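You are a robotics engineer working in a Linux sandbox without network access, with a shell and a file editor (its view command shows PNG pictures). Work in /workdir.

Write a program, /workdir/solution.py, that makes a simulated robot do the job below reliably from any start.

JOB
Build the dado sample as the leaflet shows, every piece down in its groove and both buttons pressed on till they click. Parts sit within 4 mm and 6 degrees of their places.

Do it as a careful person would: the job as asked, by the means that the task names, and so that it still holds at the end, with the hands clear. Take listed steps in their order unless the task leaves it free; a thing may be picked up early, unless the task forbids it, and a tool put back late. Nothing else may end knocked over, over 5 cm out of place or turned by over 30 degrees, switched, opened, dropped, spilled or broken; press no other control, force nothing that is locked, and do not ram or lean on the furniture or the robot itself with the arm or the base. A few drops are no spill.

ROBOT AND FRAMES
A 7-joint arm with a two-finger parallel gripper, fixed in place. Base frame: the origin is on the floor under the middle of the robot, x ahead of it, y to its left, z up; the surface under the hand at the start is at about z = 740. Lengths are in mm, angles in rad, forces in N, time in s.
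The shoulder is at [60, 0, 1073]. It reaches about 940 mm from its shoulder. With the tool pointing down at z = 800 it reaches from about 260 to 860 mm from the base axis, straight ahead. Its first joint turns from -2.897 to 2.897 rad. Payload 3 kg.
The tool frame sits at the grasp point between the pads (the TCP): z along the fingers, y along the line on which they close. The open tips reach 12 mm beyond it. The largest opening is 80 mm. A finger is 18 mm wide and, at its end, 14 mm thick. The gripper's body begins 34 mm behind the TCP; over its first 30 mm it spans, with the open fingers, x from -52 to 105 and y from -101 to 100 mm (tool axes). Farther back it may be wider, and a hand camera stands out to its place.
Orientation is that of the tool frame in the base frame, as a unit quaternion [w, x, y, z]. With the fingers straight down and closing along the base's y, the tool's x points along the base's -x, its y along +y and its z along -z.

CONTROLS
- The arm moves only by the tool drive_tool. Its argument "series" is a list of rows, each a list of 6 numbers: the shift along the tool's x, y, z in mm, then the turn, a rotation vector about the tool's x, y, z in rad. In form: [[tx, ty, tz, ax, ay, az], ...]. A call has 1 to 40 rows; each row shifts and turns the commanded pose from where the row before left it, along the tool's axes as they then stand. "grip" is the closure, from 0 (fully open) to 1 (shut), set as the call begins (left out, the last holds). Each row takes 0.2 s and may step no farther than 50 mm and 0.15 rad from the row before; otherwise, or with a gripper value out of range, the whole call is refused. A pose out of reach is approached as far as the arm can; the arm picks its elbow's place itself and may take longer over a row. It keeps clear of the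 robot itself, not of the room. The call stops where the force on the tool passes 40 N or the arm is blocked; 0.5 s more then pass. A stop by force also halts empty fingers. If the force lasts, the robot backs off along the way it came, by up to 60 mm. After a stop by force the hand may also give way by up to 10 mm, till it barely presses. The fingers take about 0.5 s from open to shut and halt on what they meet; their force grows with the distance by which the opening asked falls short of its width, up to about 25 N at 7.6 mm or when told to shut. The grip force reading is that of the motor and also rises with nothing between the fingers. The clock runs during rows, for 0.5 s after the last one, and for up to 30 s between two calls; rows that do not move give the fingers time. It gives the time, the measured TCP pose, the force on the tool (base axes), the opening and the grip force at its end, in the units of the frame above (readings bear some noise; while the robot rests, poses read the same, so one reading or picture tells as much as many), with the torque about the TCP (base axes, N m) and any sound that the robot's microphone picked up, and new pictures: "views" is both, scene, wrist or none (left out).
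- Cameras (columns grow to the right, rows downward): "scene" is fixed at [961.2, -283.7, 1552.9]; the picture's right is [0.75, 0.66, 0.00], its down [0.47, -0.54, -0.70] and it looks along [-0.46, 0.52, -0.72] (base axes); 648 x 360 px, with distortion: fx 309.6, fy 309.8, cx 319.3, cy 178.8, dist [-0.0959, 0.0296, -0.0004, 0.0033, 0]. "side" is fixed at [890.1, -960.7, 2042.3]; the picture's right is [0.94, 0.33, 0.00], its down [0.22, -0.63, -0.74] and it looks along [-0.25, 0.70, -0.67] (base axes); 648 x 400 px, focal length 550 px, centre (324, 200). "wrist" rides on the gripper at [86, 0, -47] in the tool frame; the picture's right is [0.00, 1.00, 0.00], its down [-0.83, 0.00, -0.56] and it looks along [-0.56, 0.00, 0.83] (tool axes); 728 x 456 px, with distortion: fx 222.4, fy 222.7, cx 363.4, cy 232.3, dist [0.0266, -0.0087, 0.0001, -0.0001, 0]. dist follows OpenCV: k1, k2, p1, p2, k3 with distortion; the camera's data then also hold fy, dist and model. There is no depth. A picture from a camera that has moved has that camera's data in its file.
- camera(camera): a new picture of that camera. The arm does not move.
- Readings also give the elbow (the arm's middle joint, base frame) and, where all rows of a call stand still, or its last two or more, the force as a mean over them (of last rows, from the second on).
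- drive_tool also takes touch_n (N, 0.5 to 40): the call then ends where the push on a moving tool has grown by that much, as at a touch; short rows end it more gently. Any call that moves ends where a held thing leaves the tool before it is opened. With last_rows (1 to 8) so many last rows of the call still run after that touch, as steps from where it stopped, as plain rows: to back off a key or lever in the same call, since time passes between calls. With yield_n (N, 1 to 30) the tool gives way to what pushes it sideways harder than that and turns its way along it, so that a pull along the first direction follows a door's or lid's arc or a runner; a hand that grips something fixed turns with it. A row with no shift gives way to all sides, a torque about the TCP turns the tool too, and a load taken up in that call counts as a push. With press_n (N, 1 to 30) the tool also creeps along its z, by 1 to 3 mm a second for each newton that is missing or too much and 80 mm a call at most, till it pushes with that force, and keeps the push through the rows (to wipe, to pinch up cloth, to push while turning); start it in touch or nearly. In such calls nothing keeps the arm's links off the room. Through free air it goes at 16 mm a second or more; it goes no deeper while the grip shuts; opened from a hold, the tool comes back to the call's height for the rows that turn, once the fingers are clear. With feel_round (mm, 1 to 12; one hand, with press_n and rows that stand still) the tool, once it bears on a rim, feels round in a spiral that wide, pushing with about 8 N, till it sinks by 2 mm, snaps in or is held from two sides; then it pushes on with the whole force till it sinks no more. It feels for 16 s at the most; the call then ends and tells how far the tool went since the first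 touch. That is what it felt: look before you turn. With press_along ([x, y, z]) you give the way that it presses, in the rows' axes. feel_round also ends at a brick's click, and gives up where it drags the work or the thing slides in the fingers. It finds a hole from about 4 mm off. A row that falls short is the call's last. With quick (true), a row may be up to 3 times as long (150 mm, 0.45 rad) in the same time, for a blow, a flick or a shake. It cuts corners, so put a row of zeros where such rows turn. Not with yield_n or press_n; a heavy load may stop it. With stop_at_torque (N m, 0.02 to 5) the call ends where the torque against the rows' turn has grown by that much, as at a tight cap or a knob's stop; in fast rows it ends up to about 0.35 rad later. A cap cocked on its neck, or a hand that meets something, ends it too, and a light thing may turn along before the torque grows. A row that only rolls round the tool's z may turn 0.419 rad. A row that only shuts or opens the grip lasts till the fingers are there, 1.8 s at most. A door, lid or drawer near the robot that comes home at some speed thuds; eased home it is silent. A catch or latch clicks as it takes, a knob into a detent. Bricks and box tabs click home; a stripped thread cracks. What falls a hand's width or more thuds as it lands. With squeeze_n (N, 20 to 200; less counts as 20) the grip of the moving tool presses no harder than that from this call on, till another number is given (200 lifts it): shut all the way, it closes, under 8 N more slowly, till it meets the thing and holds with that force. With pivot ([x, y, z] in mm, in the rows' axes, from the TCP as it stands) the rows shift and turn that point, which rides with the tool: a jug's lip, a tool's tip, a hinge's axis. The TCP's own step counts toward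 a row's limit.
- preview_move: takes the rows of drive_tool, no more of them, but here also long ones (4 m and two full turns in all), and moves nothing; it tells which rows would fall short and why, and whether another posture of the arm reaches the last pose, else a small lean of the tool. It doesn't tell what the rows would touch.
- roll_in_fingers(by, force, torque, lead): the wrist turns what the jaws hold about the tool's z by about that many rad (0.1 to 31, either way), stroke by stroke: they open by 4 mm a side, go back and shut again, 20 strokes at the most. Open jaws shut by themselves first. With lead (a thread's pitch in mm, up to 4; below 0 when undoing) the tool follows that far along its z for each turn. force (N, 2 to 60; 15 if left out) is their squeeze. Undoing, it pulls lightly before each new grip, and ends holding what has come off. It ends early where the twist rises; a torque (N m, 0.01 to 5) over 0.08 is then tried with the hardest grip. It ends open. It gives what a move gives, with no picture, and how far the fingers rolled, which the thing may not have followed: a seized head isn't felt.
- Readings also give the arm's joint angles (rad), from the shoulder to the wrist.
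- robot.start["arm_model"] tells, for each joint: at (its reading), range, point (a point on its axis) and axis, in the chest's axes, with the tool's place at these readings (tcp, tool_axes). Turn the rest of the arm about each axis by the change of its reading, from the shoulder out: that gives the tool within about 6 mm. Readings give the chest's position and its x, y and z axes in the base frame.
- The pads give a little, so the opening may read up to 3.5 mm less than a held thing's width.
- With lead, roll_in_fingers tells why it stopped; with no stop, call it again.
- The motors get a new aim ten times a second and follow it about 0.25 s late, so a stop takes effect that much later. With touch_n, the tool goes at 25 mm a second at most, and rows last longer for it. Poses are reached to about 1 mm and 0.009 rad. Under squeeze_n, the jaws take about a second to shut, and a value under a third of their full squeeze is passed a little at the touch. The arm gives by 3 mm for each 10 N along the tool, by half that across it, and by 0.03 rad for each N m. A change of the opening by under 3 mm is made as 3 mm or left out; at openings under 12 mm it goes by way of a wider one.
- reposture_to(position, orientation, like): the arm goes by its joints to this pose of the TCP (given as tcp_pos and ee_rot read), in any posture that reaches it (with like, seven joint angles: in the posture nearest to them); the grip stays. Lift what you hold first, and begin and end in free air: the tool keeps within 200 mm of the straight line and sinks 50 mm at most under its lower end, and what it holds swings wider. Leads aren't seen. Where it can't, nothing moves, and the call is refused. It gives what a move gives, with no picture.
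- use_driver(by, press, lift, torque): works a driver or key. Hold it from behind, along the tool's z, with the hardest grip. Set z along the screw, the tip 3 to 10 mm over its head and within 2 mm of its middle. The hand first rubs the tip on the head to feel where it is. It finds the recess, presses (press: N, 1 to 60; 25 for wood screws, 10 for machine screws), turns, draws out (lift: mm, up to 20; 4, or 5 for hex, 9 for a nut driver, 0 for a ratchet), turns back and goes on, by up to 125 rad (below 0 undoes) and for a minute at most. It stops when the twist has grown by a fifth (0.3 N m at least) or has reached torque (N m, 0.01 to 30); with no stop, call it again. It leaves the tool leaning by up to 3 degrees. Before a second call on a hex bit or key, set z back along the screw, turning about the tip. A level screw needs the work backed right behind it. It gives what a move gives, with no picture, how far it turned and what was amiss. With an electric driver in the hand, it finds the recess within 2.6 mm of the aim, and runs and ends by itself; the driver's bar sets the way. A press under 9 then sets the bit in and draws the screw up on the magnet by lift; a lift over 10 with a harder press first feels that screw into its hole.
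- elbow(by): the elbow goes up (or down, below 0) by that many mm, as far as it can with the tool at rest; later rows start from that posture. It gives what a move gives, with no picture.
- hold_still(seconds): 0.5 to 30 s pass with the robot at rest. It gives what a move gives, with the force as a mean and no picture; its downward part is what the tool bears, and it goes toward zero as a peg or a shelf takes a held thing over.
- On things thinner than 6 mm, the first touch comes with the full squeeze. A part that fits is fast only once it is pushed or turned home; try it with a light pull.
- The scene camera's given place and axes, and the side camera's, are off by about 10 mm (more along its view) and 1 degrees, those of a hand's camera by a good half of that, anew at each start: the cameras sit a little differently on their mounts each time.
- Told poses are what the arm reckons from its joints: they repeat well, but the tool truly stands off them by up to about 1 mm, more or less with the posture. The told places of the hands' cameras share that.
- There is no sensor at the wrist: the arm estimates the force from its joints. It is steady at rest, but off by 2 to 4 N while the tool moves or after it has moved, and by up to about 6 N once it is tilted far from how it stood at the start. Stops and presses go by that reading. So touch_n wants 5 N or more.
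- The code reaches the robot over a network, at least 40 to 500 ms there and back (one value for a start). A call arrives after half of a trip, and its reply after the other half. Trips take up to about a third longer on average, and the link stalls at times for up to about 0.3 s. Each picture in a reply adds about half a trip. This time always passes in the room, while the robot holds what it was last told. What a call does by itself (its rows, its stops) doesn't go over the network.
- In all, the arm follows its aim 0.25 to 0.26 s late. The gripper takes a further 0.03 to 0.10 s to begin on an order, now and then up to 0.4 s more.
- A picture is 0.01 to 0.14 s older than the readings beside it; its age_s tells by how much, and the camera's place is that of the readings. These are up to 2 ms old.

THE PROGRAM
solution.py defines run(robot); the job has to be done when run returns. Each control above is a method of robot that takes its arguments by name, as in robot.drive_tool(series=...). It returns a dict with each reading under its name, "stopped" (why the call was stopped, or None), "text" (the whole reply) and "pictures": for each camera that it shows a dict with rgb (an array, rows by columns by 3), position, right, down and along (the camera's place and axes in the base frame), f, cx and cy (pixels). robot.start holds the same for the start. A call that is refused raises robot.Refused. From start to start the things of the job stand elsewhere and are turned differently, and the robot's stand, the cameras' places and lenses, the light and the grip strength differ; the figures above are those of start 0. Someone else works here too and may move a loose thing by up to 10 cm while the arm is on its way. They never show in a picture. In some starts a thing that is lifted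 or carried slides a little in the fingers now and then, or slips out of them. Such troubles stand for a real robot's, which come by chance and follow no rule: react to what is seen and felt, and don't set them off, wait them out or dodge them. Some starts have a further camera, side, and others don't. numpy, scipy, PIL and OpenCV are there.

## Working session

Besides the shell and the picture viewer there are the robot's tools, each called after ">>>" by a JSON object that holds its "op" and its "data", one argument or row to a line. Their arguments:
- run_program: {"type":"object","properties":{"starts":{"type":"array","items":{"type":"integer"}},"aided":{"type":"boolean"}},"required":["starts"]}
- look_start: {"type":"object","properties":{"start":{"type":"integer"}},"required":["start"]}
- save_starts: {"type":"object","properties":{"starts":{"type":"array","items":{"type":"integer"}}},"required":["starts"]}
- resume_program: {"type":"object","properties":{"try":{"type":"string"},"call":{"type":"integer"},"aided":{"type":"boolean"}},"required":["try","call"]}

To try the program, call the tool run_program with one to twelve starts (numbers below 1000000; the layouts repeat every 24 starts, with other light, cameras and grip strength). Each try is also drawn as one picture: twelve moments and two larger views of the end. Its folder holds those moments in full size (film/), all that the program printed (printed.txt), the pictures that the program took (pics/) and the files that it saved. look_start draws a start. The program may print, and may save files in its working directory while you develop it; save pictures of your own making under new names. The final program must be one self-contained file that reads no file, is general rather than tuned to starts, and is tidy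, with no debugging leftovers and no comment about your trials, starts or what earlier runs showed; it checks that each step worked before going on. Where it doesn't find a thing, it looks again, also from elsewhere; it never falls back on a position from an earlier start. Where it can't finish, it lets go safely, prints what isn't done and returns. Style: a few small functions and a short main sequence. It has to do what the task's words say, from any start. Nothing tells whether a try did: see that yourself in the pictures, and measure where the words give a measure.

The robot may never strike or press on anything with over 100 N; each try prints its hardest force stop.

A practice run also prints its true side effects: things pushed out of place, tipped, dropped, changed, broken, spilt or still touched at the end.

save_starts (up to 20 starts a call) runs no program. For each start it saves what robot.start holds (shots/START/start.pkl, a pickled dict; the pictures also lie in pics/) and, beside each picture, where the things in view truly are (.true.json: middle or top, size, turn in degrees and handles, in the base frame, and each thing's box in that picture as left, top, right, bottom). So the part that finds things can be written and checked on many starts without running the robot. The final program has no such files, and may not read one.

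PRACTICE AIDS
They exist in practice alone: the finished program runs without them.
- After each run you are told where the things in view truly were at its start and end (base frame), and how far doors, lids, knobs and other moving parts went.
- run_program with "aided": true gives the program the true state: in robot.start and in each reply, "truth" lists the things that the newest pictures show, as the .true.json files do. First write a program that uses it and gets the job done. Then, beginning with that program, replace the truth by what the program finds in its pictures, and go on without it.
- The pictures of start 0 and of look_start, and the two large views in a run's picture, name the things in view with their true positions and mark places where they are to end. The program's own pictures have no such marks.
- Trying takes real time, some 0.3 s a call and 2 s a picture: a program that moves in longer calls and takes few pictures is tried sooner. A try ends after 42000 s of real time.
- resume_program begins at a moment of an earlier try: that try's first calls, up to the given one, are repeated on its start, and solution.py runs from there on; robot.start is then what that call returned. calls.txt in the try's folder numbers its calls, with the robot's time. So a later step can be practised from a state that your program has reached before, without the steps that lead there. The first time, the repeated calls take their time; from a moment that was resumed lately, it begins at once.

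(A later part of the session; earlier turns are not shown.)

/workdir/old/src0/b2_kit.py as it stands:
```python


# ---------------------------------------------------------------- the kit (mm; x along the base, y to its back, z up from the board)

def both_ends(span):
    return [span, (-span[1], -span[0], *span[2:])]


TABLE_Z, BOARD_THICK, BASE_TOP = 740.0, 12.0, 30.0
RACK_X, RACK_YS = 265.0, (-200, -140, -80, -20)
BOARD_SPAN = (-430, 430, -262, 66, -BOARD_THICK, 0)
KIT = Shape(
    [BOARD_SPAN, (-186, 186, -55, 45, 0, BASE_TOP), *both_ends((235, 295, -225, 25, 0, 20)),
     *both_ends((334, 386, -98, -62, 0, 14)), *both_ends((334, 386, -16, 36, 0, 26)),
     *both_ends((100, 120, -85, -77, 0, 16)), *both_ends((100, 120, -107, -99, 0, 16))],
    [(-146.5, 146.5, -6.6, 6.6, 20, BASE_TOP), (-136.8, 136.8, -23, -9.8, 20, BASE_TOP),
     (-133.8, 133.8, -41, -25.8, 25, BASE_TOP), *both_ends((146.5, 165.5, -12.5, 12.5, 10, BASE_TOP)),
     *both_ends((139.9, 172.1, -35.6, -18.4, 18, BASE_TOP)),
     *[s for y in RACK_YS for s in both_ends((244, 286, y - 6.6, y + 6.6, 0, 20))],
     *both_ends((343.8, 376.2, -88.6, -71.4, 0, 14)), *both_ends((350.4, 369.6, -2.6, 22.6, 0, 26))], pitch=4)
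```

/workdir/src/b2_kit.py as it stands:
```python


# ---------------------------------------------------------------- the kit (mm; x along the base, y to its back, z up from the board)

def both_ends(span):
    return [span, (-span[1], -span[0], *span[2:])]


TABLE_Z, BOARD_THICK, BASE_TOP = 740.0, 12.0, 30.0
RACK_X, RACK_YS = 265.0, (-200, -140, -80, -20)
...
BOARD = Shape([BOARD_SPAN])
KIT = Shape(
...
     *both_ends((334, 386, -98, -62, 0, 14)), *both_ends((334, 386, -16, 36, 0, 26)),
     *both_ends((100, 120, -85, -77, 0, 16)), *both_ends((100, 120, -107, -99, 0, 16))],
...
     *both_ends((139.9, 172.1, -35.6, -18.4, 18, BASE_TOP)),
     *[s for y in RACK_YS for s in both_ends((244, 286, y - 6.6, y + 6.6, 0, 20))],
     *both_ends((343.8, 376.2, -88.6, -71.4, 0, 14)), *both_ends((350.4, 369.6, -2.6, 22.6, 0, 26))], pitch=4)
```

View /workdir/v/z.png

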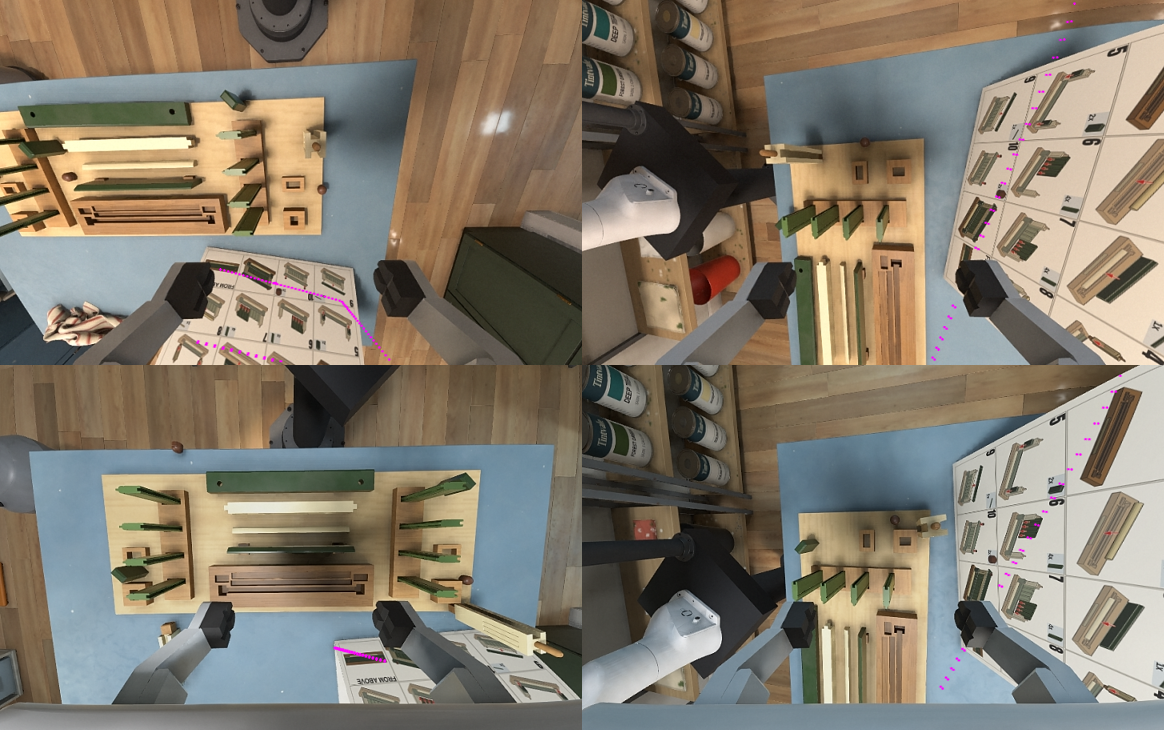

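```bash
cd /workdir; ls; wc -l src/*; cat build.sh; cat v/a.txt v/b.txt | tail -50
```

```text
__pycache__
build.sh
cache
devlog.py
known.py
lib.py
mk0.py
mont.py
old
pics
rec.py
runs
shots
solution.py
src
start0
t1.py
t10.py
t11.py
t12.py
t2.py
t3.py
t4.py
t5.py
t6.py
t7.py
t8.py
t9.py
tab.py
tmain.py
v
  123 src/a_geom.py
   21 src/b2_kit.py
   68 src/b3_parts.py
   89 src/b_shapes.py
   83 src/c_arm.py
  163 src/e_vision.py
   29 src/f_find.py
   94 src/g_arm.py
  263 src/h_bench.py
   83 src/i_plan.py
   90 src/j_work.py
 1106 total
#!/bin/bash
# usage: build.sh main.py [more.py]  -> solution.py
cd /workdir; cat src/a_geom.py src/b_shapes.py src/b2_kit.py src/b3_parts.py src/c_arm.py src/e_vision.py src/f_find.py src/g_arm.py $(ls src/h_*.py src/i_*.py src/j_*.py 2>/dev/null) "$@" > solution.py; python -m py_compile solution.py
== 1 cha [-169. -296.   -2.] e1 c2.2 s0.58| ski [ -1. -91.  25.] e1 c1.7 s0.58| top [  -1. -183.   15.] e1 c1.4 s0.64| sho [  -1. -135.   10.] e1 c1.7 s0.61| pos [-411. -209.   90.] e1 c1.3 s0.64| pos [ 326. -259.   90.] e1 c1.4 s0.66| pli [-212. -185.   32.] e2 c1.5 s0.60| pli [ 323. -161.   32.] e1 c1.3 s0.66| 
== 12 cha [  -1. -242.   11.] e2 c2.4 s0.50| ski [ -1. -91.  26.] e3 c1.8 s0.39| top [  -1. -183.   16.] e3 c1.3 s0.50| sho [  -1. -135.   11.] e2 c1.5 s0.59| pos [-539. -149.    6.] e3 c1.6 s0.44| pos [334. -32.  91.] e1 c1.1 s0.45| pli [-353.  -30.   34.] e3 c1.5 s0.40| pli [ 206. -111.   33.] e3 c1.6 s0.48| 
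```

```bash
cd /workdir; cat src/a_geom.py src/b_shapes.py src/b2_kit.py src/b3_parts.py src/c_arm.py
```

```text
import itertools

import cv2
import numpy as np
from scipy import ndimage
from scipy.spatial import ConvexHull, cKDTree
from scipy.spatial.transform import Rotation

X, Y, Z = np.eye(3)


# ---------------------------------------------------------------- geometry

def unit(v):
    return v / np.linalg.norm(v, axis=-1, keepdims=True)


def frame(pos=(0, 0, 0), rot=None):
    """A 4x4 pose from a position and a rotation (matrix or rotation vector)."""
    T = np.eye(4)
    T[:3, 3] = pos
    if rot is not None:
        rot = np.asarray(rot, float)
        T[:3, :3] = rot if rot.ndim == 2 else cv2.Rodrigues(rot)[0]
    return T


def turned(axis, degrees):
    return frame(rot=np.radians(degrees) * np.asarray(axis, float))


def shifted(T, by):
    return frame(by) @ T


def inv(T):
    return frame(-T[:3, :3].T @ T[:3, 3], T[:3, :3].T)


def apply(T, points):
    return np.asarray(points, float) @ T[:3, :3].T + T[:3, 3]


def rotvec(R):
    return Rotation.from_matrix(R[:3, :3]).as_rotvec()


def apart(A, B):
    """Distance (mm) and angle (degrees) between two poses."""
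    return np.linalg.norm(A[:3, 3] - B[:3, 3]), np.degrees(np.linalg.norm(rotvec(inv(A) @ B)))


def between(A, B, mm=4.0, degrees=0.7):
    """Poses along the straight way from A (left out) to B."""
    dist, angle = apart(A, B)
    n = int(max(1, np.ceil(dist / mm), np.ceil(angle / degrees)))
    turn = rotvec(inv(A) @ B)
    return [frame(A[:3, 3] + (B[:3, 3] - A[:3, 3]) * k, (A @ frame(rot=turn * k))[:3, :3])
            for k in np.arange(1, n + 1) / n]


class Boxes:
    """A set of oriented boxes: middles c, axes R and half sizes h."""

    def __init__(self, c, R, h):
        self.c, self.R, self.h = c, R, h

    @staticmethod
    def of(spans):
        """From rows of (x0, x1, y0, y1, z0, z1)."""
        s = np.array(spans, float).reshape(-1, 3, 2)
        return Boxes(s.mean(2), np.tile(np.eye(3), (len(s), 1, 1)), np.ptp(s, axis=2) / 2)

    @staticmethod
    def join(sets):
        sets = [Boxes.of([])] + list(sets)
        return Boxes(*(np.concatenate([getattr(s, k) for s in sets]) for k in "cRh"))

    def at(self, T):
        return Boxes(apply(T, self.c), T[:3, :3] @ self.R, self.h)

    def take(self, which):
        return Boxes(self.c[which], self.R[which], self.h[which])

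    def grown(self, by):
        return Boxes(self.c, self.R, self.h + by)

    def corners(self):
        signs = np.array(list(itertools.product((-1, 1), repeat=3)))
        return (self.c[:, None] + np.einsum("bij,bkj->bki", self.R, signs * self.h[:, None])).reshape(-1, 3)

    def local(self, points):
        return np.einsum("bji,nbj->nbi", self.R, points[:, None] - self.c)

    def depth(self, points):
        """How far each point lies outside the boxes (below 0: inside)."""
        return (np.abs(self.local(points)) - self.h).max(2).min(1, initial=1e3)

    def hides(self, eye, points, slack=0.6):
        """Which points have a box between them and the eye."""
        way, to_box = points - eye, self.c - eye
        reach = np.linalg.norm(way, axis=1)
        n, b = np.nonzero((to_box ** 2).sum(1) - (way @ to_box.T / reach[:, None]) ** 2 < (self.h ** 2).sum(1))
        start, way = self.local(eye[None])[0][b], np.einsum("nji,nj->ni", self.R[b], way[n]) + 1e-9
        low, high = (-self.h[b] - start) / way, (self.h[b] - start) / way
        inside = np.minimum(np.maximum(low, high).min(1), 1) - np.maximum(np.minimum(low, high).max(1), 0)
        return np.bincount(n[inside * reach[n] > slack], minlength=len(points)) > 0

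    def gap(self, other, far=30.0):
        """The least distance to other boxes by separating axes (below 0: overlap), far at most."""
        spread = [np.einsum("bij,bj->bi", np.abs(s.R), s.h) for s in (self, other)]
        i, j = np.nonzero((np.abs(self.c[:, None] - other.c) - spread[0][:, None] - spread[1] < far).all(2))
        if not len(i):
            return far
        A, B = self.R[i].transpose(0, 2, 1), other.R[j].transpose(0, 2, 1)
        axes = np.concatenate([A, B, np.cross(A[:, :, None], B[:, None]).reshape(-1, 9, 3)], 1)
        size = np.linalg.norm(axes, axis=2)
        span = np.abs(axes @ (self.c[i] - other.c[j])[:, :, None])
        span -= np.abs(axes @ self.R[i]) @ self.h[i][:, :, None] + np.abs(axes @ other.R[j]) @ other.h[j][:, :, None]
        return min(far, np.where(size > 1e-3, span[:, :, 0] / np.maximum(size, 1e-3), -1e9).max(1).min())


NOTHING = Boxes.of([])


# ---------------------------------------------------------------- shapes

def carve(spans, cuts):
    """Boxes that are left of the spans when the cuts are taken out."""
    spans = [np.array(s, float).reshape(3, 2) for s in spans]
    for cut in np.array(cuts, float).reshape(-1, 3, 2):
        left = []
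        for s in spans:
            if (np.minimum(s[:, 1], cut[:, 1]) <= np.maximum(s[:, 0], cut[:, 0])).any():
                left.append(s)
                continue
            for axis, end in itertools.product((2, 1, 0), (0, 1)):
                if s[axis, 0] < cut[axis, end] < s[axis, 1]:
                    left.append(s.copy())
                    left[-1][axis, 1 - end] = s[axis, end] = cut[axis, end]
        spans = left
    return spans


def along_edge(a, b, pitch):
    n = int(np.clip(np.linalg.norm(b - a) / pitch, 1, 36))
    return a + (b - a) * ((np.arange(n) + 0.5) / n)[:, None]


def prism(profile, half):
    """Corners of a (y, z) profile drawn out along x."""
    return [(x, y, z) for x in (-half, half) for y, z in profile]


def lathe(profile, sides=20):
    """Corners of a (radius, z) profile turned about z."""
    return [(r * np.cos(a), r * np.sin(a), z) for r, z in profile for a in np.arange(sides) * 2 * np.pi / sides]


class Shape:
    """A thing made of boxes less cuts, of convex hulls, and of round holes (x, y, z, radius, facing) drawn on it.

    It keeps points on its edges, each with the edge's way and the normals of the two faces that meet there.
    """

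    def __init__(self, spans=(), cuts=(), hulls=(), holes=(), pitch=3.0, bulk=None):
        self.solid = Boxes.of(carve(spans, cuts))
        self.bulk = Boxes.join([self.solid, Boxes.of(bulk or [np.c_[np.min(h, 0), np.max(h, 0)] for h in hulls])])
        rows = [*self._box_edges([*spans, *cuts], pitch), *self._hull_edges(hulls, pitch), *self._rims(holes)]
        self.points, self.ways, self.face_a, self.face_b = np.array(rows).transpose(1, 0, 2)
        self.crease = (self.face_a * self.face_b).sum(1) < 0.77
        self.corners = np.concatenate([self.solid.corners(), *hulls])
        self.corners = self.corners[ConvexHull(self.corners).vertices]
        self.low, self.high = self.corners.min(0), self.corners.max(0)
        self.middle = (self.low + self.high) / 2
        self.outline = Boxes.of([np.c_[self.low, self.high]])

    def _box_edges(self, spans, pitch):
        quarters = np.array([(1, 1), (1, -1), (-1, -1), (-1, 1)])
        for s, k in itertools.product(np.array(spans, float).reshape(-1, 3, 2), range(3)):
            i, j = (k + 1) % 3, (k + 2) % 3
            across = np.eye(3)[[i, j]]
            for corner in itertools.product(s[i], s[j]):
                ends = np.array(corner) @ across + np.outer(s[k], np.eye(3)[k])
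                for p in along_edge(*ends, pitch):
                    filled = self.solid.depth(p + 0.2 * quarters @ across) < 1e-6
                    if filled.sum() % 2:
                        out = -quarters[filled].sum(0)
                        yield p, np.eye(3)[k], out[0] * across[0], out[1] * across[1]

    def _hull_edges(self, hulls, pitch):
        for corners in hulls:
            hull = ConvexHull(corners)
            for f, k in itertools.product(range(len(hull.simplices)), range(3)):
                g = hull.neighbors[f, k]
                normals = hull.equations[[f, g], :3]
                if f < g and normals[0] @ normals[1] < 0.9999:
                    a, b = hull.points[np.delete(hull.simplices[f], k)]
                    points = along_edge(a, b, pitch)
                    yield from ((p, unit(b - a), *normals) for p in points[self.solid.depth(points) > 0.1])

    @staticmethod
    def _rims(holes):
        for (x, y, z, r, facing), a in itertools.product(holes, np.arange(16) * np.pi / 8):
            out = np.array([np.cos(a), np.sin(a), 0])
            yield (x, y, z) + r * out, np.cross(Z, out), facing * Z, np.zeros(3)

    def facing(self, eye, index):
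        """Those of the indexed edge points that show as an edge to an eye given in the shape's frame."""
        to_eye = unit(eye - self.points[index])
        a, b = (to_eye * self.face_a[index]).sum(1), (to_eye * self.face_b[index]).sum(1)
        return index[np.where(self.crease[index], np.maximum(a, b) > 0.05, a * b < 0)]


# ---------------------------------------------------------------- the kit (mm; x along the base, y to its back, z up from the board)

def both_ends(span):
    return [span, (-span[1], -span[0], *span[2:])]


TABLE_Z, BOARD_THICK, BASE_TOP = 740.0, 12.0, 30.0
RACK_X, RACK_YS = 265.0, (-200, -140, -80, -20)
BOARD_SPAN = (-430, 430, -265, 65, -BOARD_THICK, 0)
BOARD = Shape([BOARD_SPAN])
KIT = Shape(
    [BOARD_SPAN, (-186, 186, -55, 40, 0, BASE_TOP), *both_ends((235, 295, -225, 25, 0, 20)),
     *both_ends((334, 386, -98, -62, 0, 14)), *both_ends((334, 386, -16, 36, 0, 26)),
     *both_ends((100, 120, -85, -77, 0, 16)), *both_ends((100, 120, -107, -99, 0, 16))],
    [(-146.5, 146.5, -6.6, 6.6, 18, BASE_TOP), (-136.8, 136.8, -23, -9.8, 20, BASE_TOP),
     (-133.8, 133.8, -41, -25.8, 25, BASE_TOP), *both_ends((146.5, 165.5, -12.5, 12.5, 8, BASE_TOP)),
     *both_ends((139.9, 172.1, -35.6, -18.4, 18, BASE_TOP)),
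     *[s for y in RACK_YS for s in both_ends((244, 286, y - 6.6, y + 6.6, 0, 20))],
     *both_ends((343.8, 376.2, -88.6, -71.4, 0, 14)), *both_ends((350.4, 369.6, -2.6, 22.6, 0, 26))], pitch=4)


class Kind:
    """A sort of part. Its origin is the middle of its foot, z is up and its front looks to -y.

    alike: turns about its middle that leave it as it was. spots: x, y and z values of where the pads may sit.
    """

    def __init__(self, name, colour, shape, spots, alike=(), ups=None):
        self.name, self.colour, self.shape, self.spots, self.round = name, colour, shape, spots, name == "button"
        self.alike = [np.eye(4)] + [self.about_middle(turn) for turn in alike]
        self.flips, size = [], shape.high - shape.low
        for R in Rotation.create_group("O").as_matrix():
            flip = self.about_middle(frame(rot=R))
            if np.abs(np.abs(R) @ size - size).max() < 6.5 and not any(self.same(flip, f) for f in self.flips):
                self.flips.append(flip)
        ups = ups or [turned(X, angle) for angle in (0, 90, 180, 270)] + [turned(Y, 90), turned(Y, 270)]
        self.faces = [up[:3, :3] for up in ups if np.abs(up[2, :3]) @ (shape.high - shape.low) < 265]

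    def same(self, A, B, mm=3.0, degrees=10.0):
        """Whether two poses of such a part are as good as one."""
        A, B = (T @ frame(self.shape.middle) for T in (A, B))
        if self.round:
            return apart(A, B)[0] < mm and A[:3, 2] @ B[:3, 2] > np.cos(np.radians(degrees))
        return any(np.less(apart(A @ frame(rot=like[:3, :3]), B), (mm, degrees)).all() for like in self.alike)

    def about_middle(self, turn):
        return frame(self.shape.middle) @ turn @ frame(-self.shape.middle)


SHOE = Kind("shoe moulding", "cream",
            Shape(hulls=[prism([(7, 0), (-7, 0), (-7, 9), (-4.4, 14.4), (1.6, 18.3), (7, 19)], 133)]),
            ((0,), (0,), (15.5, 11)))
SKIRTING = Kind("skirting board", "green",
                Shape(hulls=[prism([(6, 0), (-6, 0), (-6, 38.3), (2, 48), (6, 48)], 136)],
                      bulk=[(-136, 136, -6, 6, 0, 41), (-136, 136, -3.8, 6, 41, 44.5), (-136, 136, -1, 6, 44.5, 48)]),
                ((0,), (0,), (35, 24)))
POST = Kind("post", "cream",
            Shape([(-18, 18, -15, 15, 22, 150), (-9, 9, -12, 12, 0, 22)], both_ends((9, 18, -6.5, 6.5, 22, 150)),
                  [lathe([(5, 150), (5, 175.5), (3, 178)])], pitch=2),
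            ((0, -10, 10), (0, -7, 7), (144, 120, 95)), [turned(Z, 180)])
PLINTH = Kind("plinth block", "green",
              Shape(hulls=[prism([(8, 0), (-8, 0), (-8, 59), (8, 59)], 15.5) + prism([(5, 62), (-5, 62)], 12.3)], pitch=2),
              ((0, -7, 7), (0, -3, 3, -6, 6), (52, 44, 31)), [turned(Z, 180)])
BEADBOARD = Kind("beadboard", "green",
                 Shape([(-20.2, 15.2, -6, 6, 0, 122), (15.2, 20.2, -1.9, 1.9, 0, 122)],
                       [(-20.2, -14.7, -2.6, 2.6, 0, 122)], pitch=2),
                 ((-2, -7, 4), (0, -4, 4), (112, 100, 80, 61)), [turned(X, 180)])
TOP_RAIL = Kind("top rail", "cream",
                Shape([(-136.5, 136.5, -12, 12, 0, 28), (-145, 145, -5.5, 5.5, 14, 28)], [(-136.5, 136.5, -6.6, 6.6, 0, 10)]),
                ((0,), (0,), (16,)), [turned(Z, 180)])
CHAIR_RAIL = Kind("chair rail", "green",
                  Shape(hulls=[prism([(18, 0), (-17, 0), (-28, 9.3), (-28, 14.3), (-23.7, 18), (18, 18)], 185)],
                        holes=[(x, 0, z, 5.8, up) for x in (-156, 156) for z, up in ((18, 1), (0, -1))]),
                  ((0,), (-5,), (12,)))
BUTTON = Kind("button", "red",
              Shape(hulls=[lathe([(11, 0), (11, 12.6), (10.6, 13.6), (7.4, 16.9), (6.5, 17.3)])], holes=[(0, 0, 0, 5, -1)]),
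              ((0,), (0,), (9, 11.5, 6)), [turned(Z, angle) for angle in range(30, 360, 30)])
LEAFLET = Kind("leaflet", "white", Shape([(-210, 210, 0, 297, -2, 0), (-2, 2, -6, 0, -2, 0)], pitch=10), (),
               ups=[turned(X, 60)])


# The leaflet's steps: what, where its foot belongs, and the heights above that at which it enters something.
STEPS = [(SHOE, (0, -33.4, 25), (5,)), (SKIRTING, (0, -16.4, 20), (10,)),
         *[(POST, (x, 0, 8), (22,)) for x in (-156, 156)], *[(PLINTH, (x, -27, 18), (12,)) for x in (-156, 156)],
         (BEADBOARD, (-126, 0, 18), (140, 12)), *[(BEADBOARD, (x, 0, 18), (122, 12)) for x in range(-90, 91, 36)],
         (BEADBOARD, (126, 0, 18), (140, 122, 12)), (TOP_RAIL, (0, 0, 130), (14,)), (CHAIR_RAIL, (0, 0, 158), (28,)),
         *[(BUTTON, (x, 0, 176), (10,)) for x in (-156, 156)]]


# ---------------------------------------------------------------- the arm

PALM = Boxes.of([(-21, 21, -102, 102, -46, -34), (-26, 26, -104, 104, -62, -46), (-32, 32, -104, 104, -105, -62),
                 (-52, -30, -18, 18, -84, -41), (70, 108, -18, 18, -80, -38), (20, 90, -8, 8, -108, -58),
                 (-45, 45, -45, 45, -165, -100), (-33, 33, -100, 0, -145, -100)])
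OPEN_TIPS = Shape(hulls=[list(itertools.product((8.98, 9), (49.2 * side, 54.15 * side), (-5.7, 9.3))) for side in (-1, 1)],
                  pitch=2)


def finger_boxes(opening):
    rows = []
    for side in (-1, 1):
        for half, inner, outer, z0, z1 in ((9, 0, 14.5, -6, 12), (10, 1, 21, -13, -6), (10.5, 3, 27, -36, -13)):
            rows.append((-half, half, side * (opening / 2 + inner), side * (opening / 2 + outer), z0, z1))
    return Boxes.of(rows)


def hand_boxes(opening):
    return Boxes.join([PALM, finger_boxes(opening)])


class Kinematics:
    """The arm's joints, from the model that the robot tells."""

    def __init__(self, start):
        model = start["arm_model"]
        chest = frame(start["chest position"], np.array(start["chest axes"]).T)
        self.at = np.array(model["at"])
        self.low, self.high = np.array(model["range"]).T
        self.points = apply(chest, model["point"])
        self.axes = unit(np.array(model["axis"]) @ chest[:3, :3].T)
        self.tool = chest @ frame(model["tcp"], Rotation.from_matrix(np.array(model["tool_axes"]).T).as_matrix())

    def chain(self, q):
        """The tool's pose and each joint's point and axis."""
        T, points, axes = np.eye(4), [], []
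        for p, a, angle in zip(self.points, self.axes, q - self.at):
            points.append(T[:3, :3] @ p + T[:3, 3])
            axes.append(T[:3, :3] @ a)
            step = frame(rot=a * angle)
            step[:3, 3] = p - step[:3, :3] @ p
            T = T @ step
        return T @ self.tool, np.array(points), np.array(axes)

    def margin(self, q):
        return min((q - self.low).min(), (self.high - q).min())

    def solve(self, goal, q, rounds=40):
        """Joint angles near q that reach the goal, drawn off their limits; None if there are none."""
        q = np.array(q, float)
        for k in range(rounds):
            T, points, axes = self.chain(q)
            miss = np.r_[(goal[:3, 3] - T[:3, 3]) / 300, cv2.Rodrigues(goal[:3, :3] @ T[:3, :3].T)[0][:, 0]]
            if np.abs(miss).max() < 2e-3 and k >= rounds // 4:
                return q
            J = np.r_[np.cross(axes, T[:3, 3] - points).T / 300, axes.T]
            back = J.T @ np.linalg.inv(J @ J.T + 1e-3 * np.eye(6))
            ease = np.maximum(self.low + 0.4 - q, 0) - np.maximum(q - self.high + 0.4, 0)
            ease[2] -= 0.2 * q[2]
            step = back @ miss + (ease - back @ J @ ease) * (k < rounds // 2)
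            q = np.clip(q + step / max(1, np.abs(step).max() / 0.5), self.low, self.high)
        return None

    def posture(self, goal):
        """The elbow-up joint angles for a tool pose, or None."""
        wrist = apply(goal, (0, 0, -200))
        q = np.array([np.arctan2(wrist[1], wrist[0] - self.points[0, 0]), 0.3, 0, 1.9, 0, 0.95, 0])
        twist = (inv(self.chain(q)[0]) @ goal)[:3, :3]
        roll = np.arctan2(twist[1, 0] - twist[0, 1], twist[0, 0] + twist[1, 1])
        middle = (self.low[6] + self.high[6]) / 2
        q[6] = np.clip((roll - middle + np.pi) % (2 * np.pi) - np.pi + middle, self.low[6], self.high[6])
        return self.solve(goal, q)

    def links(self, q):
        """Boxes round the wrist and the forearm."""
        T, points, axes = self.chain(q)
        head, forearm = apply(T, (0, 0, -207)), unit(np.cross(axes[5], axes[4]))
        wrist_axes = np.c_[np.cross(axes[5], axes[6]), axes[5], axes[6]]
        return Boxes(np.array([head, points[5], points[5] - 130 * axes[4]]),
                     np.array([wrist_axes, wrist_axes, np.c_[forearm, axes[4], axes[5]]]),
                     np.array([(48, 65, 58), (52, 95, 55), (58, 170, 105)], float))
```

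```bash
cd /workdir; cat src/e_vision.py src/f_find.py src/g_arm.py
```

```text
# ---------------------------------------------------------------- seeing

def camera_pose(data):
    return frame(data["position"], Rotation.from_matrix(np.c_[data["right"], data["down"], data["along"]]).as_matrix())


def sample(image, px):
    """The image's values at these pixels."""
    flat = px.reshape(-1, 2).astype(np.float32)
    padded = np.resize(flat, (len(flat) // 1024 * 1024 + 1024, 2)).reshape(-1, 1024, 2)
    values = cv2.remap(image, padded, None, cv2.INTER_LINEAR, borderMode=cv2.BORDER_REPLICATE)
    return values.reshape(-1, *image.shape[2:])[:len(flat)].reshape(px.shape[:-1] + image.shape[2:])


class Picture:
    """A picture from the hand, the poses of its camera and of the tool, and the boxes of the hand that block its view."""

    def __init__(self, data, tool, opening):
        self.pose, self.tool = camera_pose(data), tool
        self.blockers = Boxes.join([finger_boxes(opening).grown(1.5), PALM.take([0])]).at(tool)
        self.focal = np.array([data["f"], data.get("fy", data["f"])])
        self.centre = np.array([data["cx"], data["cy"]], float)
        self.dist = np.array(data.get("dist", np.zeros(5)), float)
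        self.rgb = np.ascontiguousarray(data["rgb"])
        self.size = np.array(self.rgb.shape[1::-1])
        self.smooth = cv2.GaussianBlur(self.rgb.astype(np.float32), (0, 0), 0.6)

    def move(self, motion):
        self.pose, self.tool, self.blockers = motion @ self.pose, motion @ self.tool, self.blockers.at(motion)

    def project(self, points):
        """Pixels of points in the base frame, and which of them lie in the picture."""
        to_camera = inv(self.pose).astype(points.dtype)
        x, y, z = to_camera[:3, :3] @ points.reshape(-1, 3).T + to_camera[:3, 3:]
        x, y = x / np.maximum(z, 1), y / np.maximum(z, 1)
        r2 = np.minimum(x * x + y * y, 4)
        k1, k2, p1, p2, k3 = self.dist.tolist()
        stretch = 1 + r2 * (k1 + r2 * (k2 + r2 * k3)) + 2 * (p1 * y + p2 * x)
        (fx, fy), (cx, cy), (width, height) = self.focal.tolist(), self.centre.tolist(), self.size.tolist()
        u, v = (x * stretch + p2 * r2) * fx + cx, (y * stretch + p1 * r2) * fy + cy
        seen = (z > 1) & (r2 < 2.9) & (u > 4) & (v > 4) & (u < width - 5) & (v < height - 5)
        return np.stack([u, v], 1).reshape(*points.shape[:-1], 2), seen.reshape(points.shape[:-1])

    def rays(self, px):
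        """The directions, in the base frame, in which these pixels look."""
        flat = cv2.undistortPoints(((px - self.centre) / self.focal).reshape(-1, 1, 2), np.eye(3), self.dist)
        return unit(np.c_[flat[:, 0], np.ones(len(flat))]).reshape(*px.shape[:-1], 3) @ self.pose[:3, :3].T

    def render(self, boxes):
        """For each pixel the distance to the nearest of the boxes, and the number of the face hit: three to a box."""
        rays = self.rays(np.stack(np.meshgrid(*(np.arange(0.5, n, 2) for n in self.size)), -1))
        depth, number = np.full(rays.shape[:2], 1e4), np.full(rays.shape[:2], -1)
        corners, starts = boxes.corners().reshape(-1, 8, 3), boxes.local(self.pose[None, :3, 3])[0]
        ahead = ((corners - self.pose[:3, 3]) @ self.pose[:3, 2]).min(1) > 5
        for k, px in enumerate(self.project(corners)[0] / 2):
            (x0, y0), (x1, y1) = np.clip([px.min(0) - 4, px.max(0) + 5], 0, 1e4).astype(int)
            window = np.s_[y0:y1, x0:x1] if ahead[k] else np.s_[:, :]
            way = np.moveaxis(rays[window] @ boxes.R[k], 2, 0) + 1e-9
            middle, half = -starts[k][:, None, None] / way, boxes.h[k][:, None, None] / np.abs(way)
            enter = (middle - half).max(0)
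            hit = (enter < (middle + half).min(0)) & (enter > 0) & (enter < depth[window])
            depth[window][hit], number[window][hit] = enter[hit], 3 * k + (middle - half).argmax(0)[hit]
        return (image.repeat(2, 0).repeat(2, 1)[:self.size[1], :self.size[0]] for image in (depth, number))

    def edge_near(self, px, normal, reach):
        """The distance along the normal to the likeliest edge, and that edge's strength (0: none)."""
        steps = np.arange(-reach - 1, reach + 1.01, 0.5)
        side = normal[:, ::-1] * (1, -1)
        line = px[:, None] + steps[:, None] * normal[:, None]
        colour = sum(sample(self.smooth, line + k * side[:, None]) for k in (-1, 0, 1)) / 3
        slope = np.linalg.norm(colour[:, 2:] - colour[:, :-2], axis=2)
        before, peak, after = slope[:, :-2], slope[:, 1:-1], slope[:, 2:]
        strength = peak / (0.05 * colour.mean((1, 2))[:, None] + 3) * ((peak >= before) & (peak > after))
        k = (np.minimum(strength, 3) ** 0.7 * np.exp(-(steps[2:-2] / reach) ** 2)).argmax(1)
        before, peak, after, strength = (a[np.arange(len(k)), k] for a in (before, peak, after, strength))
        shift = 0.25 * (after - before) / np.maximum(2 * peak - before - after, 1e-6)
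        return steps[2:-2][k] + np.clip(shift, -0.25, 0.25), strength


class Edges:
    """The edge points of some bodies (shape, pose) that a picture can show, in the base frame."""

    def __init__(self, picture, bodies, hiders=NOTHING, of_hand=False):
        self.picture, eye, rows = picture, picture.pose[:3, 3], []
        for shape, pose in bodies:
            index = np.flatnonzero(picture.project(apply(pose, shape.points))[1])
            index = shape.facing(apply(inv(pose), eye), index)
            rows.append(np.c_[apply(pose, shape.points[index]), shape.ways[index] @ pose[:3, :3].T])
        rows = np.concatenate(rows)
        hiders = Boxes.join([hiders, NOTHING if of_hand else picture.blockers, *(shape.solid.at(pose) for shape, pose in bodies)])
        rows = rows[~hiders.hides(eye, rows[:, :3])]
        self.points, self.ways = rows[:, :3], rows[:, 3:]

    def measure(self, motion, reach):
        """With the bodies moved: offsets (px) to the picture's edges, their weights, the points and px per mm."""
        points = apply(motion, self.points)
        px = self.picture.project(points)[0]
        slopes = np.stack([self.picture.project(points + 0.1 * e)[0] - px for e in np.eye(3)], 2) / 0.1
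        tangent = np.einsum("nij,nj->ni", slopes, self.ways @ motion[:3, :3].T)
        normal = unit(tangent[:, ::-1] * (1, -1) + 1e-9)
        offset, strength = self.picture.edge_near(px, normal, reach)
        weight = np.clip(strength - 0.6, 0, 1.5) / 1.5 / (1 + (offset / (0.3 * reach)) ** 2) ** 2
        return offset, weight, points, np.einsum("ni,nij->nj", normal, slopes)


def rates(pivot, points, push):
    """How the offsets change with a shift along and a turn about the pivot's axes."""
    push = push @ pivot[:3, :3]
    return np.c_[push, np.cross(apply(inv(pivot), points), push)]


def nudge(step):
    return frame(step[:3], step[3:])


def improve(total, spread, J, offset, weight):
    """A least-squares step for unknowns that have moved by total so far and are known to within spread."""
    stiff = 1 / np.asarray(spread, float) ** 2
    return np.linalg.solve(J.T @ (J * weight[:, None]) + np.diag(stiff), J.T @ (weight * offset) - stiff * total)


def align(bodies, pictures, hiders, pivot, spread, reaches):
    """The motion that lays the bodies' edges on those in the pictures; spread is what it may be, about the pivot."""
    edges = [Edges(picture, bodies, hiders) for picture in pictures]
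    total, motion = np.zeros(6), np.eye(4)
    for reach in reaches:
        offset, weight, points, push = map(np.concatenate, zip(*(e.measure(motion, reach) for e in edges)))
        total += improve(total, spread, rates(motion @ pivot, points, push), offset, weight)
        motion = pivot @ nudge(total) @ inv(pivot)
    return motion


def calibrate(pictures, kit, hiders=NOTHING):
    """From pictures with open fingers: the correction of the camera's seat, the kit's pose, and how well it then shows."""
    told, total = [picture.pose for picture in pictures], np.zeros(12)
    spread = (10, 10, 10, 0.02, 0.02, 0.02, 30, 30, 0.5, 0.001, 0.001, 0.05)
    for shape, reaches, tip_reaches in ((BOARD, (30, 30, 24, 20, 16, 12, 10, 8, 6, 4), ()), (KIT, (4, 3, 3, 2), ()),
                                        (KIT, (4, 4, 3, 3, 2, 2, 1.5, 1.5), (16, 12, 8, 6, 4, 3, 2, 2))):
        pose = kit @ nudge(total[6:])
        edges = [Edges(picture, [(shape, pose)], hiders) for picture in pictures]
        tips = [Edges(picture, [(OPEN_TIPS, picture.tool)], of_hand=True) for picture in pictures]
        for reach, tip_reach in itertools.zip_longest(reaches, tip_reaches):
            now, rows = kit @ nudge(total[6:]), []
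            for e in edges:
                offset, weight, points, push = e.measure(now @ inv(pose), reach)
                rows.append((np.c_[-rates(e.picture.pose, points, push), rates(now, points, push)], offset, weight))
            shown = np.concatenate([row[2] for row in rows]).mean()
            for e in tips if tip_reach else ():
                offset, weight, points, push = e.measure(np.eye(4), tip_reach)
                rows.append((np.c_[-rates(e.picture.pose, points, push), np.zeros((len(points), 6))], offset, 4 * weight))
            total += improve(total, spread, *map(np.concatenate, zip(*rows)))
            for picture, T in zip(pictures, told):
                picture.pose = T @ nudge(total[:6])
    for picture, T in zip(pictures, told):
        picture.pose = T
    return nudge(total[:6]), kit @ nudge(total[6:]), shown


def support(bodies, pictures, hiders=NOTHING, reach=2.5):
    """For each edge point of the bodies that a picture can show, how well it does show (0 to 1)."""
    return np.concatenate([Edges(p, bodies, hiders).measure(np.eye(4), reach)[1] for p in pictures])


def spot_board(pictures):
    """The board's rough pose: a warm oblong with blue table all round it, its long side towards the robot."""
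    cell = 10.0
    xs = np.arange(-1100, 1400, cell)
    ground = np.stack([*np.meshgrid(xs, xs), np.full((len(xs),) * 2, TABLE_Z + BOARD_THICK)], -1)
    warmth, count = 0.0, 0.5
    for picture in pictures:
        px, seen = picture.project(ground)
        rgb = sample(picture.smooth, px)
        warmth = warmth + seen * np.tanh(12 * (rgb[..., 0] - rgb[..., 2]) / (rgb.sum(-1) + 60))
        count = count + seen
    warmth = (warmth / count).astype(np.float32)
    board = Boxes.of([BOARD_SPAN])
    dx, dy = np.meshgrid(*[np.arange(-52, 53) * cell] * 2)
    best = (-np.inf, None)
    for yaw in np.radians(np.arange(0, 180, 1.5)):
        out = np.maximum(np.abs(dx * np.cos(yaw) + dy * np.sin(yaw)) - board.h[0, 0],
                         np.abs(dy * np.cos(yaw) - dx * np.sin(yaw)) - board.h[0, 1])
        inside, rim, ring = out < 0, (out < 0) & (out > -40), (out > 0) & (out < 40)
        pattern = 0.5 * inside / inside.sum() + 0.5 * rim / rim.sum() - ring / ring.sum()
        score = cv2.filter2D(warmth, -1, pattern.astype(np.float32), borderType=cv2.BORDER_CONSTANT)
        if score.max() > best[0]:
            best = (score.max(), frame(ground.reshape(-1, 3)[score.argmax()], yaw * Z))
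    score, middle = best
    if middle[:2, 1] @ middle[:2, 3] < 0:
        middle = middle @ turned(Z, 180)
    return middle @ frame((0, -board.c[0, 1], 0)), score


def paced(poses, stride):
    """Some of the closely spaced poses, so that a move starts and ends gently, and a pause."""
    n = int(len(poses) / stride) + 1
    t = np.arange(1, n + 1) / n
    return [poses[int(k)] for k in np.ceil((3 - 2 * t) * t * t * len(poses) - 1e-9) - 1] + [poses[-1]]


class Arm:
    """The robot with what has been learnt of it: where its camera sits and how far its readings are off."""

    def __init__(self, robot):
        self.robot, self.reply, self.joints = robot, robot.start, Kinematics(robot.start)
        self.drift, self.mount = np.eye(4), np.eye(4)
        self.camera = inv(self.told) @ camera_pose(robot.start["pictures"]["wrist"])

    @property
    def told(self):
        w, x, y, z = self.reply["ee_rot"]
        return frame(self.reply["tcp_pos"], Rotation.from_quat([x, y, z, w]).as_matrix())

    @property
    def pose(self):
        return self.drift @ self.told

    @property
    def opening(self):
        return self.reply["gripper_width"]

    def drive(self, aims, **options):
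        """Leads the tool through these poses. False if it was stopped or fell short."""
        poses = [self.pose]
        for aim in aims:
            poses += between(poses[-1], aim, 48, 8.3)
        steps = [inv(a) @ b for a, b in zip(poses, poses[1:])]
        for k in range(0, len(steps), 40):
            rows = [[*step[:3, 3].tolist(), *rotvec(step).tolist()] for step in steps[k:k + 40]]
            self.reply = self.robot.drive_tool(series=rows, **options)
            if self.reply["stopped"] or apart(self.pose, poses[k + len(rows)])[0] > 15:
                return False
        return True

    def follow(self, legs, stride=7, **options):
        return self.drive([pose for leg in legs for pose in paced(leg, stride)], **options)

    def rise(self, by):
        return self.follow([between(self.pose, shifted(self.pose, by * Z))])

    def grip(self, opening):
        self.drive([self.pose], grip=float(np.clip(1 - opening / 80, 0, 1)))

    def settle(self, goal, point=(0, 0, 0), within=0.25):
        """Brings a point that rides with the tool to its place. The joints stick, so each try comes from a little above."""
        for k in range(10):
            miss = apply(goal, point) - apply(self.pose, point)
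            askew = apart(self.pose, goal)[1] > 0.35 and k < 4
            if np.abs(miss * (1, 1, 0.4)).max() < within and not askew:
                return
            aim = goal if askew else shifted(self.pose, miss)
            self.drive([shifted(aim, 2.5 * Z), aim, aim])

    def picture(self):
        data = self.robot.camera(camera="wrist")["pictures"]["wrist"]
        picture = Picture(data, camera_pose(data) @ inv(self.camera), self.opening)
        picture.pose = picture.pose @ self.mount
        return picture

    def looking(self, target, lean, bearing, distance):
        """The tool's pose that points the camera at a target, leaning from straight down towards a bearing."""
        view = turned(Z, bearing) @ turned(Y, -lean) @ frame(rot=np.c_[Y, X, -Z])
        return frame(target) @ view @ frame((0, 0, -distance)) @ inv(self.camera)

    def legs_to(self, goal, height):
        """Up, across by the joints and down, as three lists of poses; None if the arm can't."""
        start = self.pose
        a, b = (shifted(T, (0, 0, max(0, height - T[2, 3]))) for T in (start, goal))
        qa, qb = self.joints.solve(a, self.reply["joint angles"]), self.joints.posture(b)
        if qa is None or qb is None:
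            return None
        across = [a]
        for t in np.linspace(0, 1, int(np.abs(qb - qa).max() / 0.15) + 2)[1:-1]:
            across.append(self.joints.chain(qa + t * (qb - qa))[0])
            across[-1][2, 3] = a[2, 3] + t * (b[2, 3] - a[2, 3])
        return [between(start, a), sum((between(p, q) for p, q in zip(across, across[1:] + [b])), []), between(b, goal)]

    def travel(self, goal, obstacles, load=NOTHING):
        """Goes to the goal by the lowest way that keeps the hand and its load well clear."""
        body = Boxes.join([hand_boxes(self.opening), load])
        for height in np.arange(min(self.pose[2, 3], goal[2, 3]), TABLE_Z + 500, 20):
            legs = self.legs_to(goal, height)
            if legs and all(body.at(pose).gap(obstacles) > 25 for pose in legs[1][::4] + legs[1][-1:]):
                return self.follow(legs)
        return False
```

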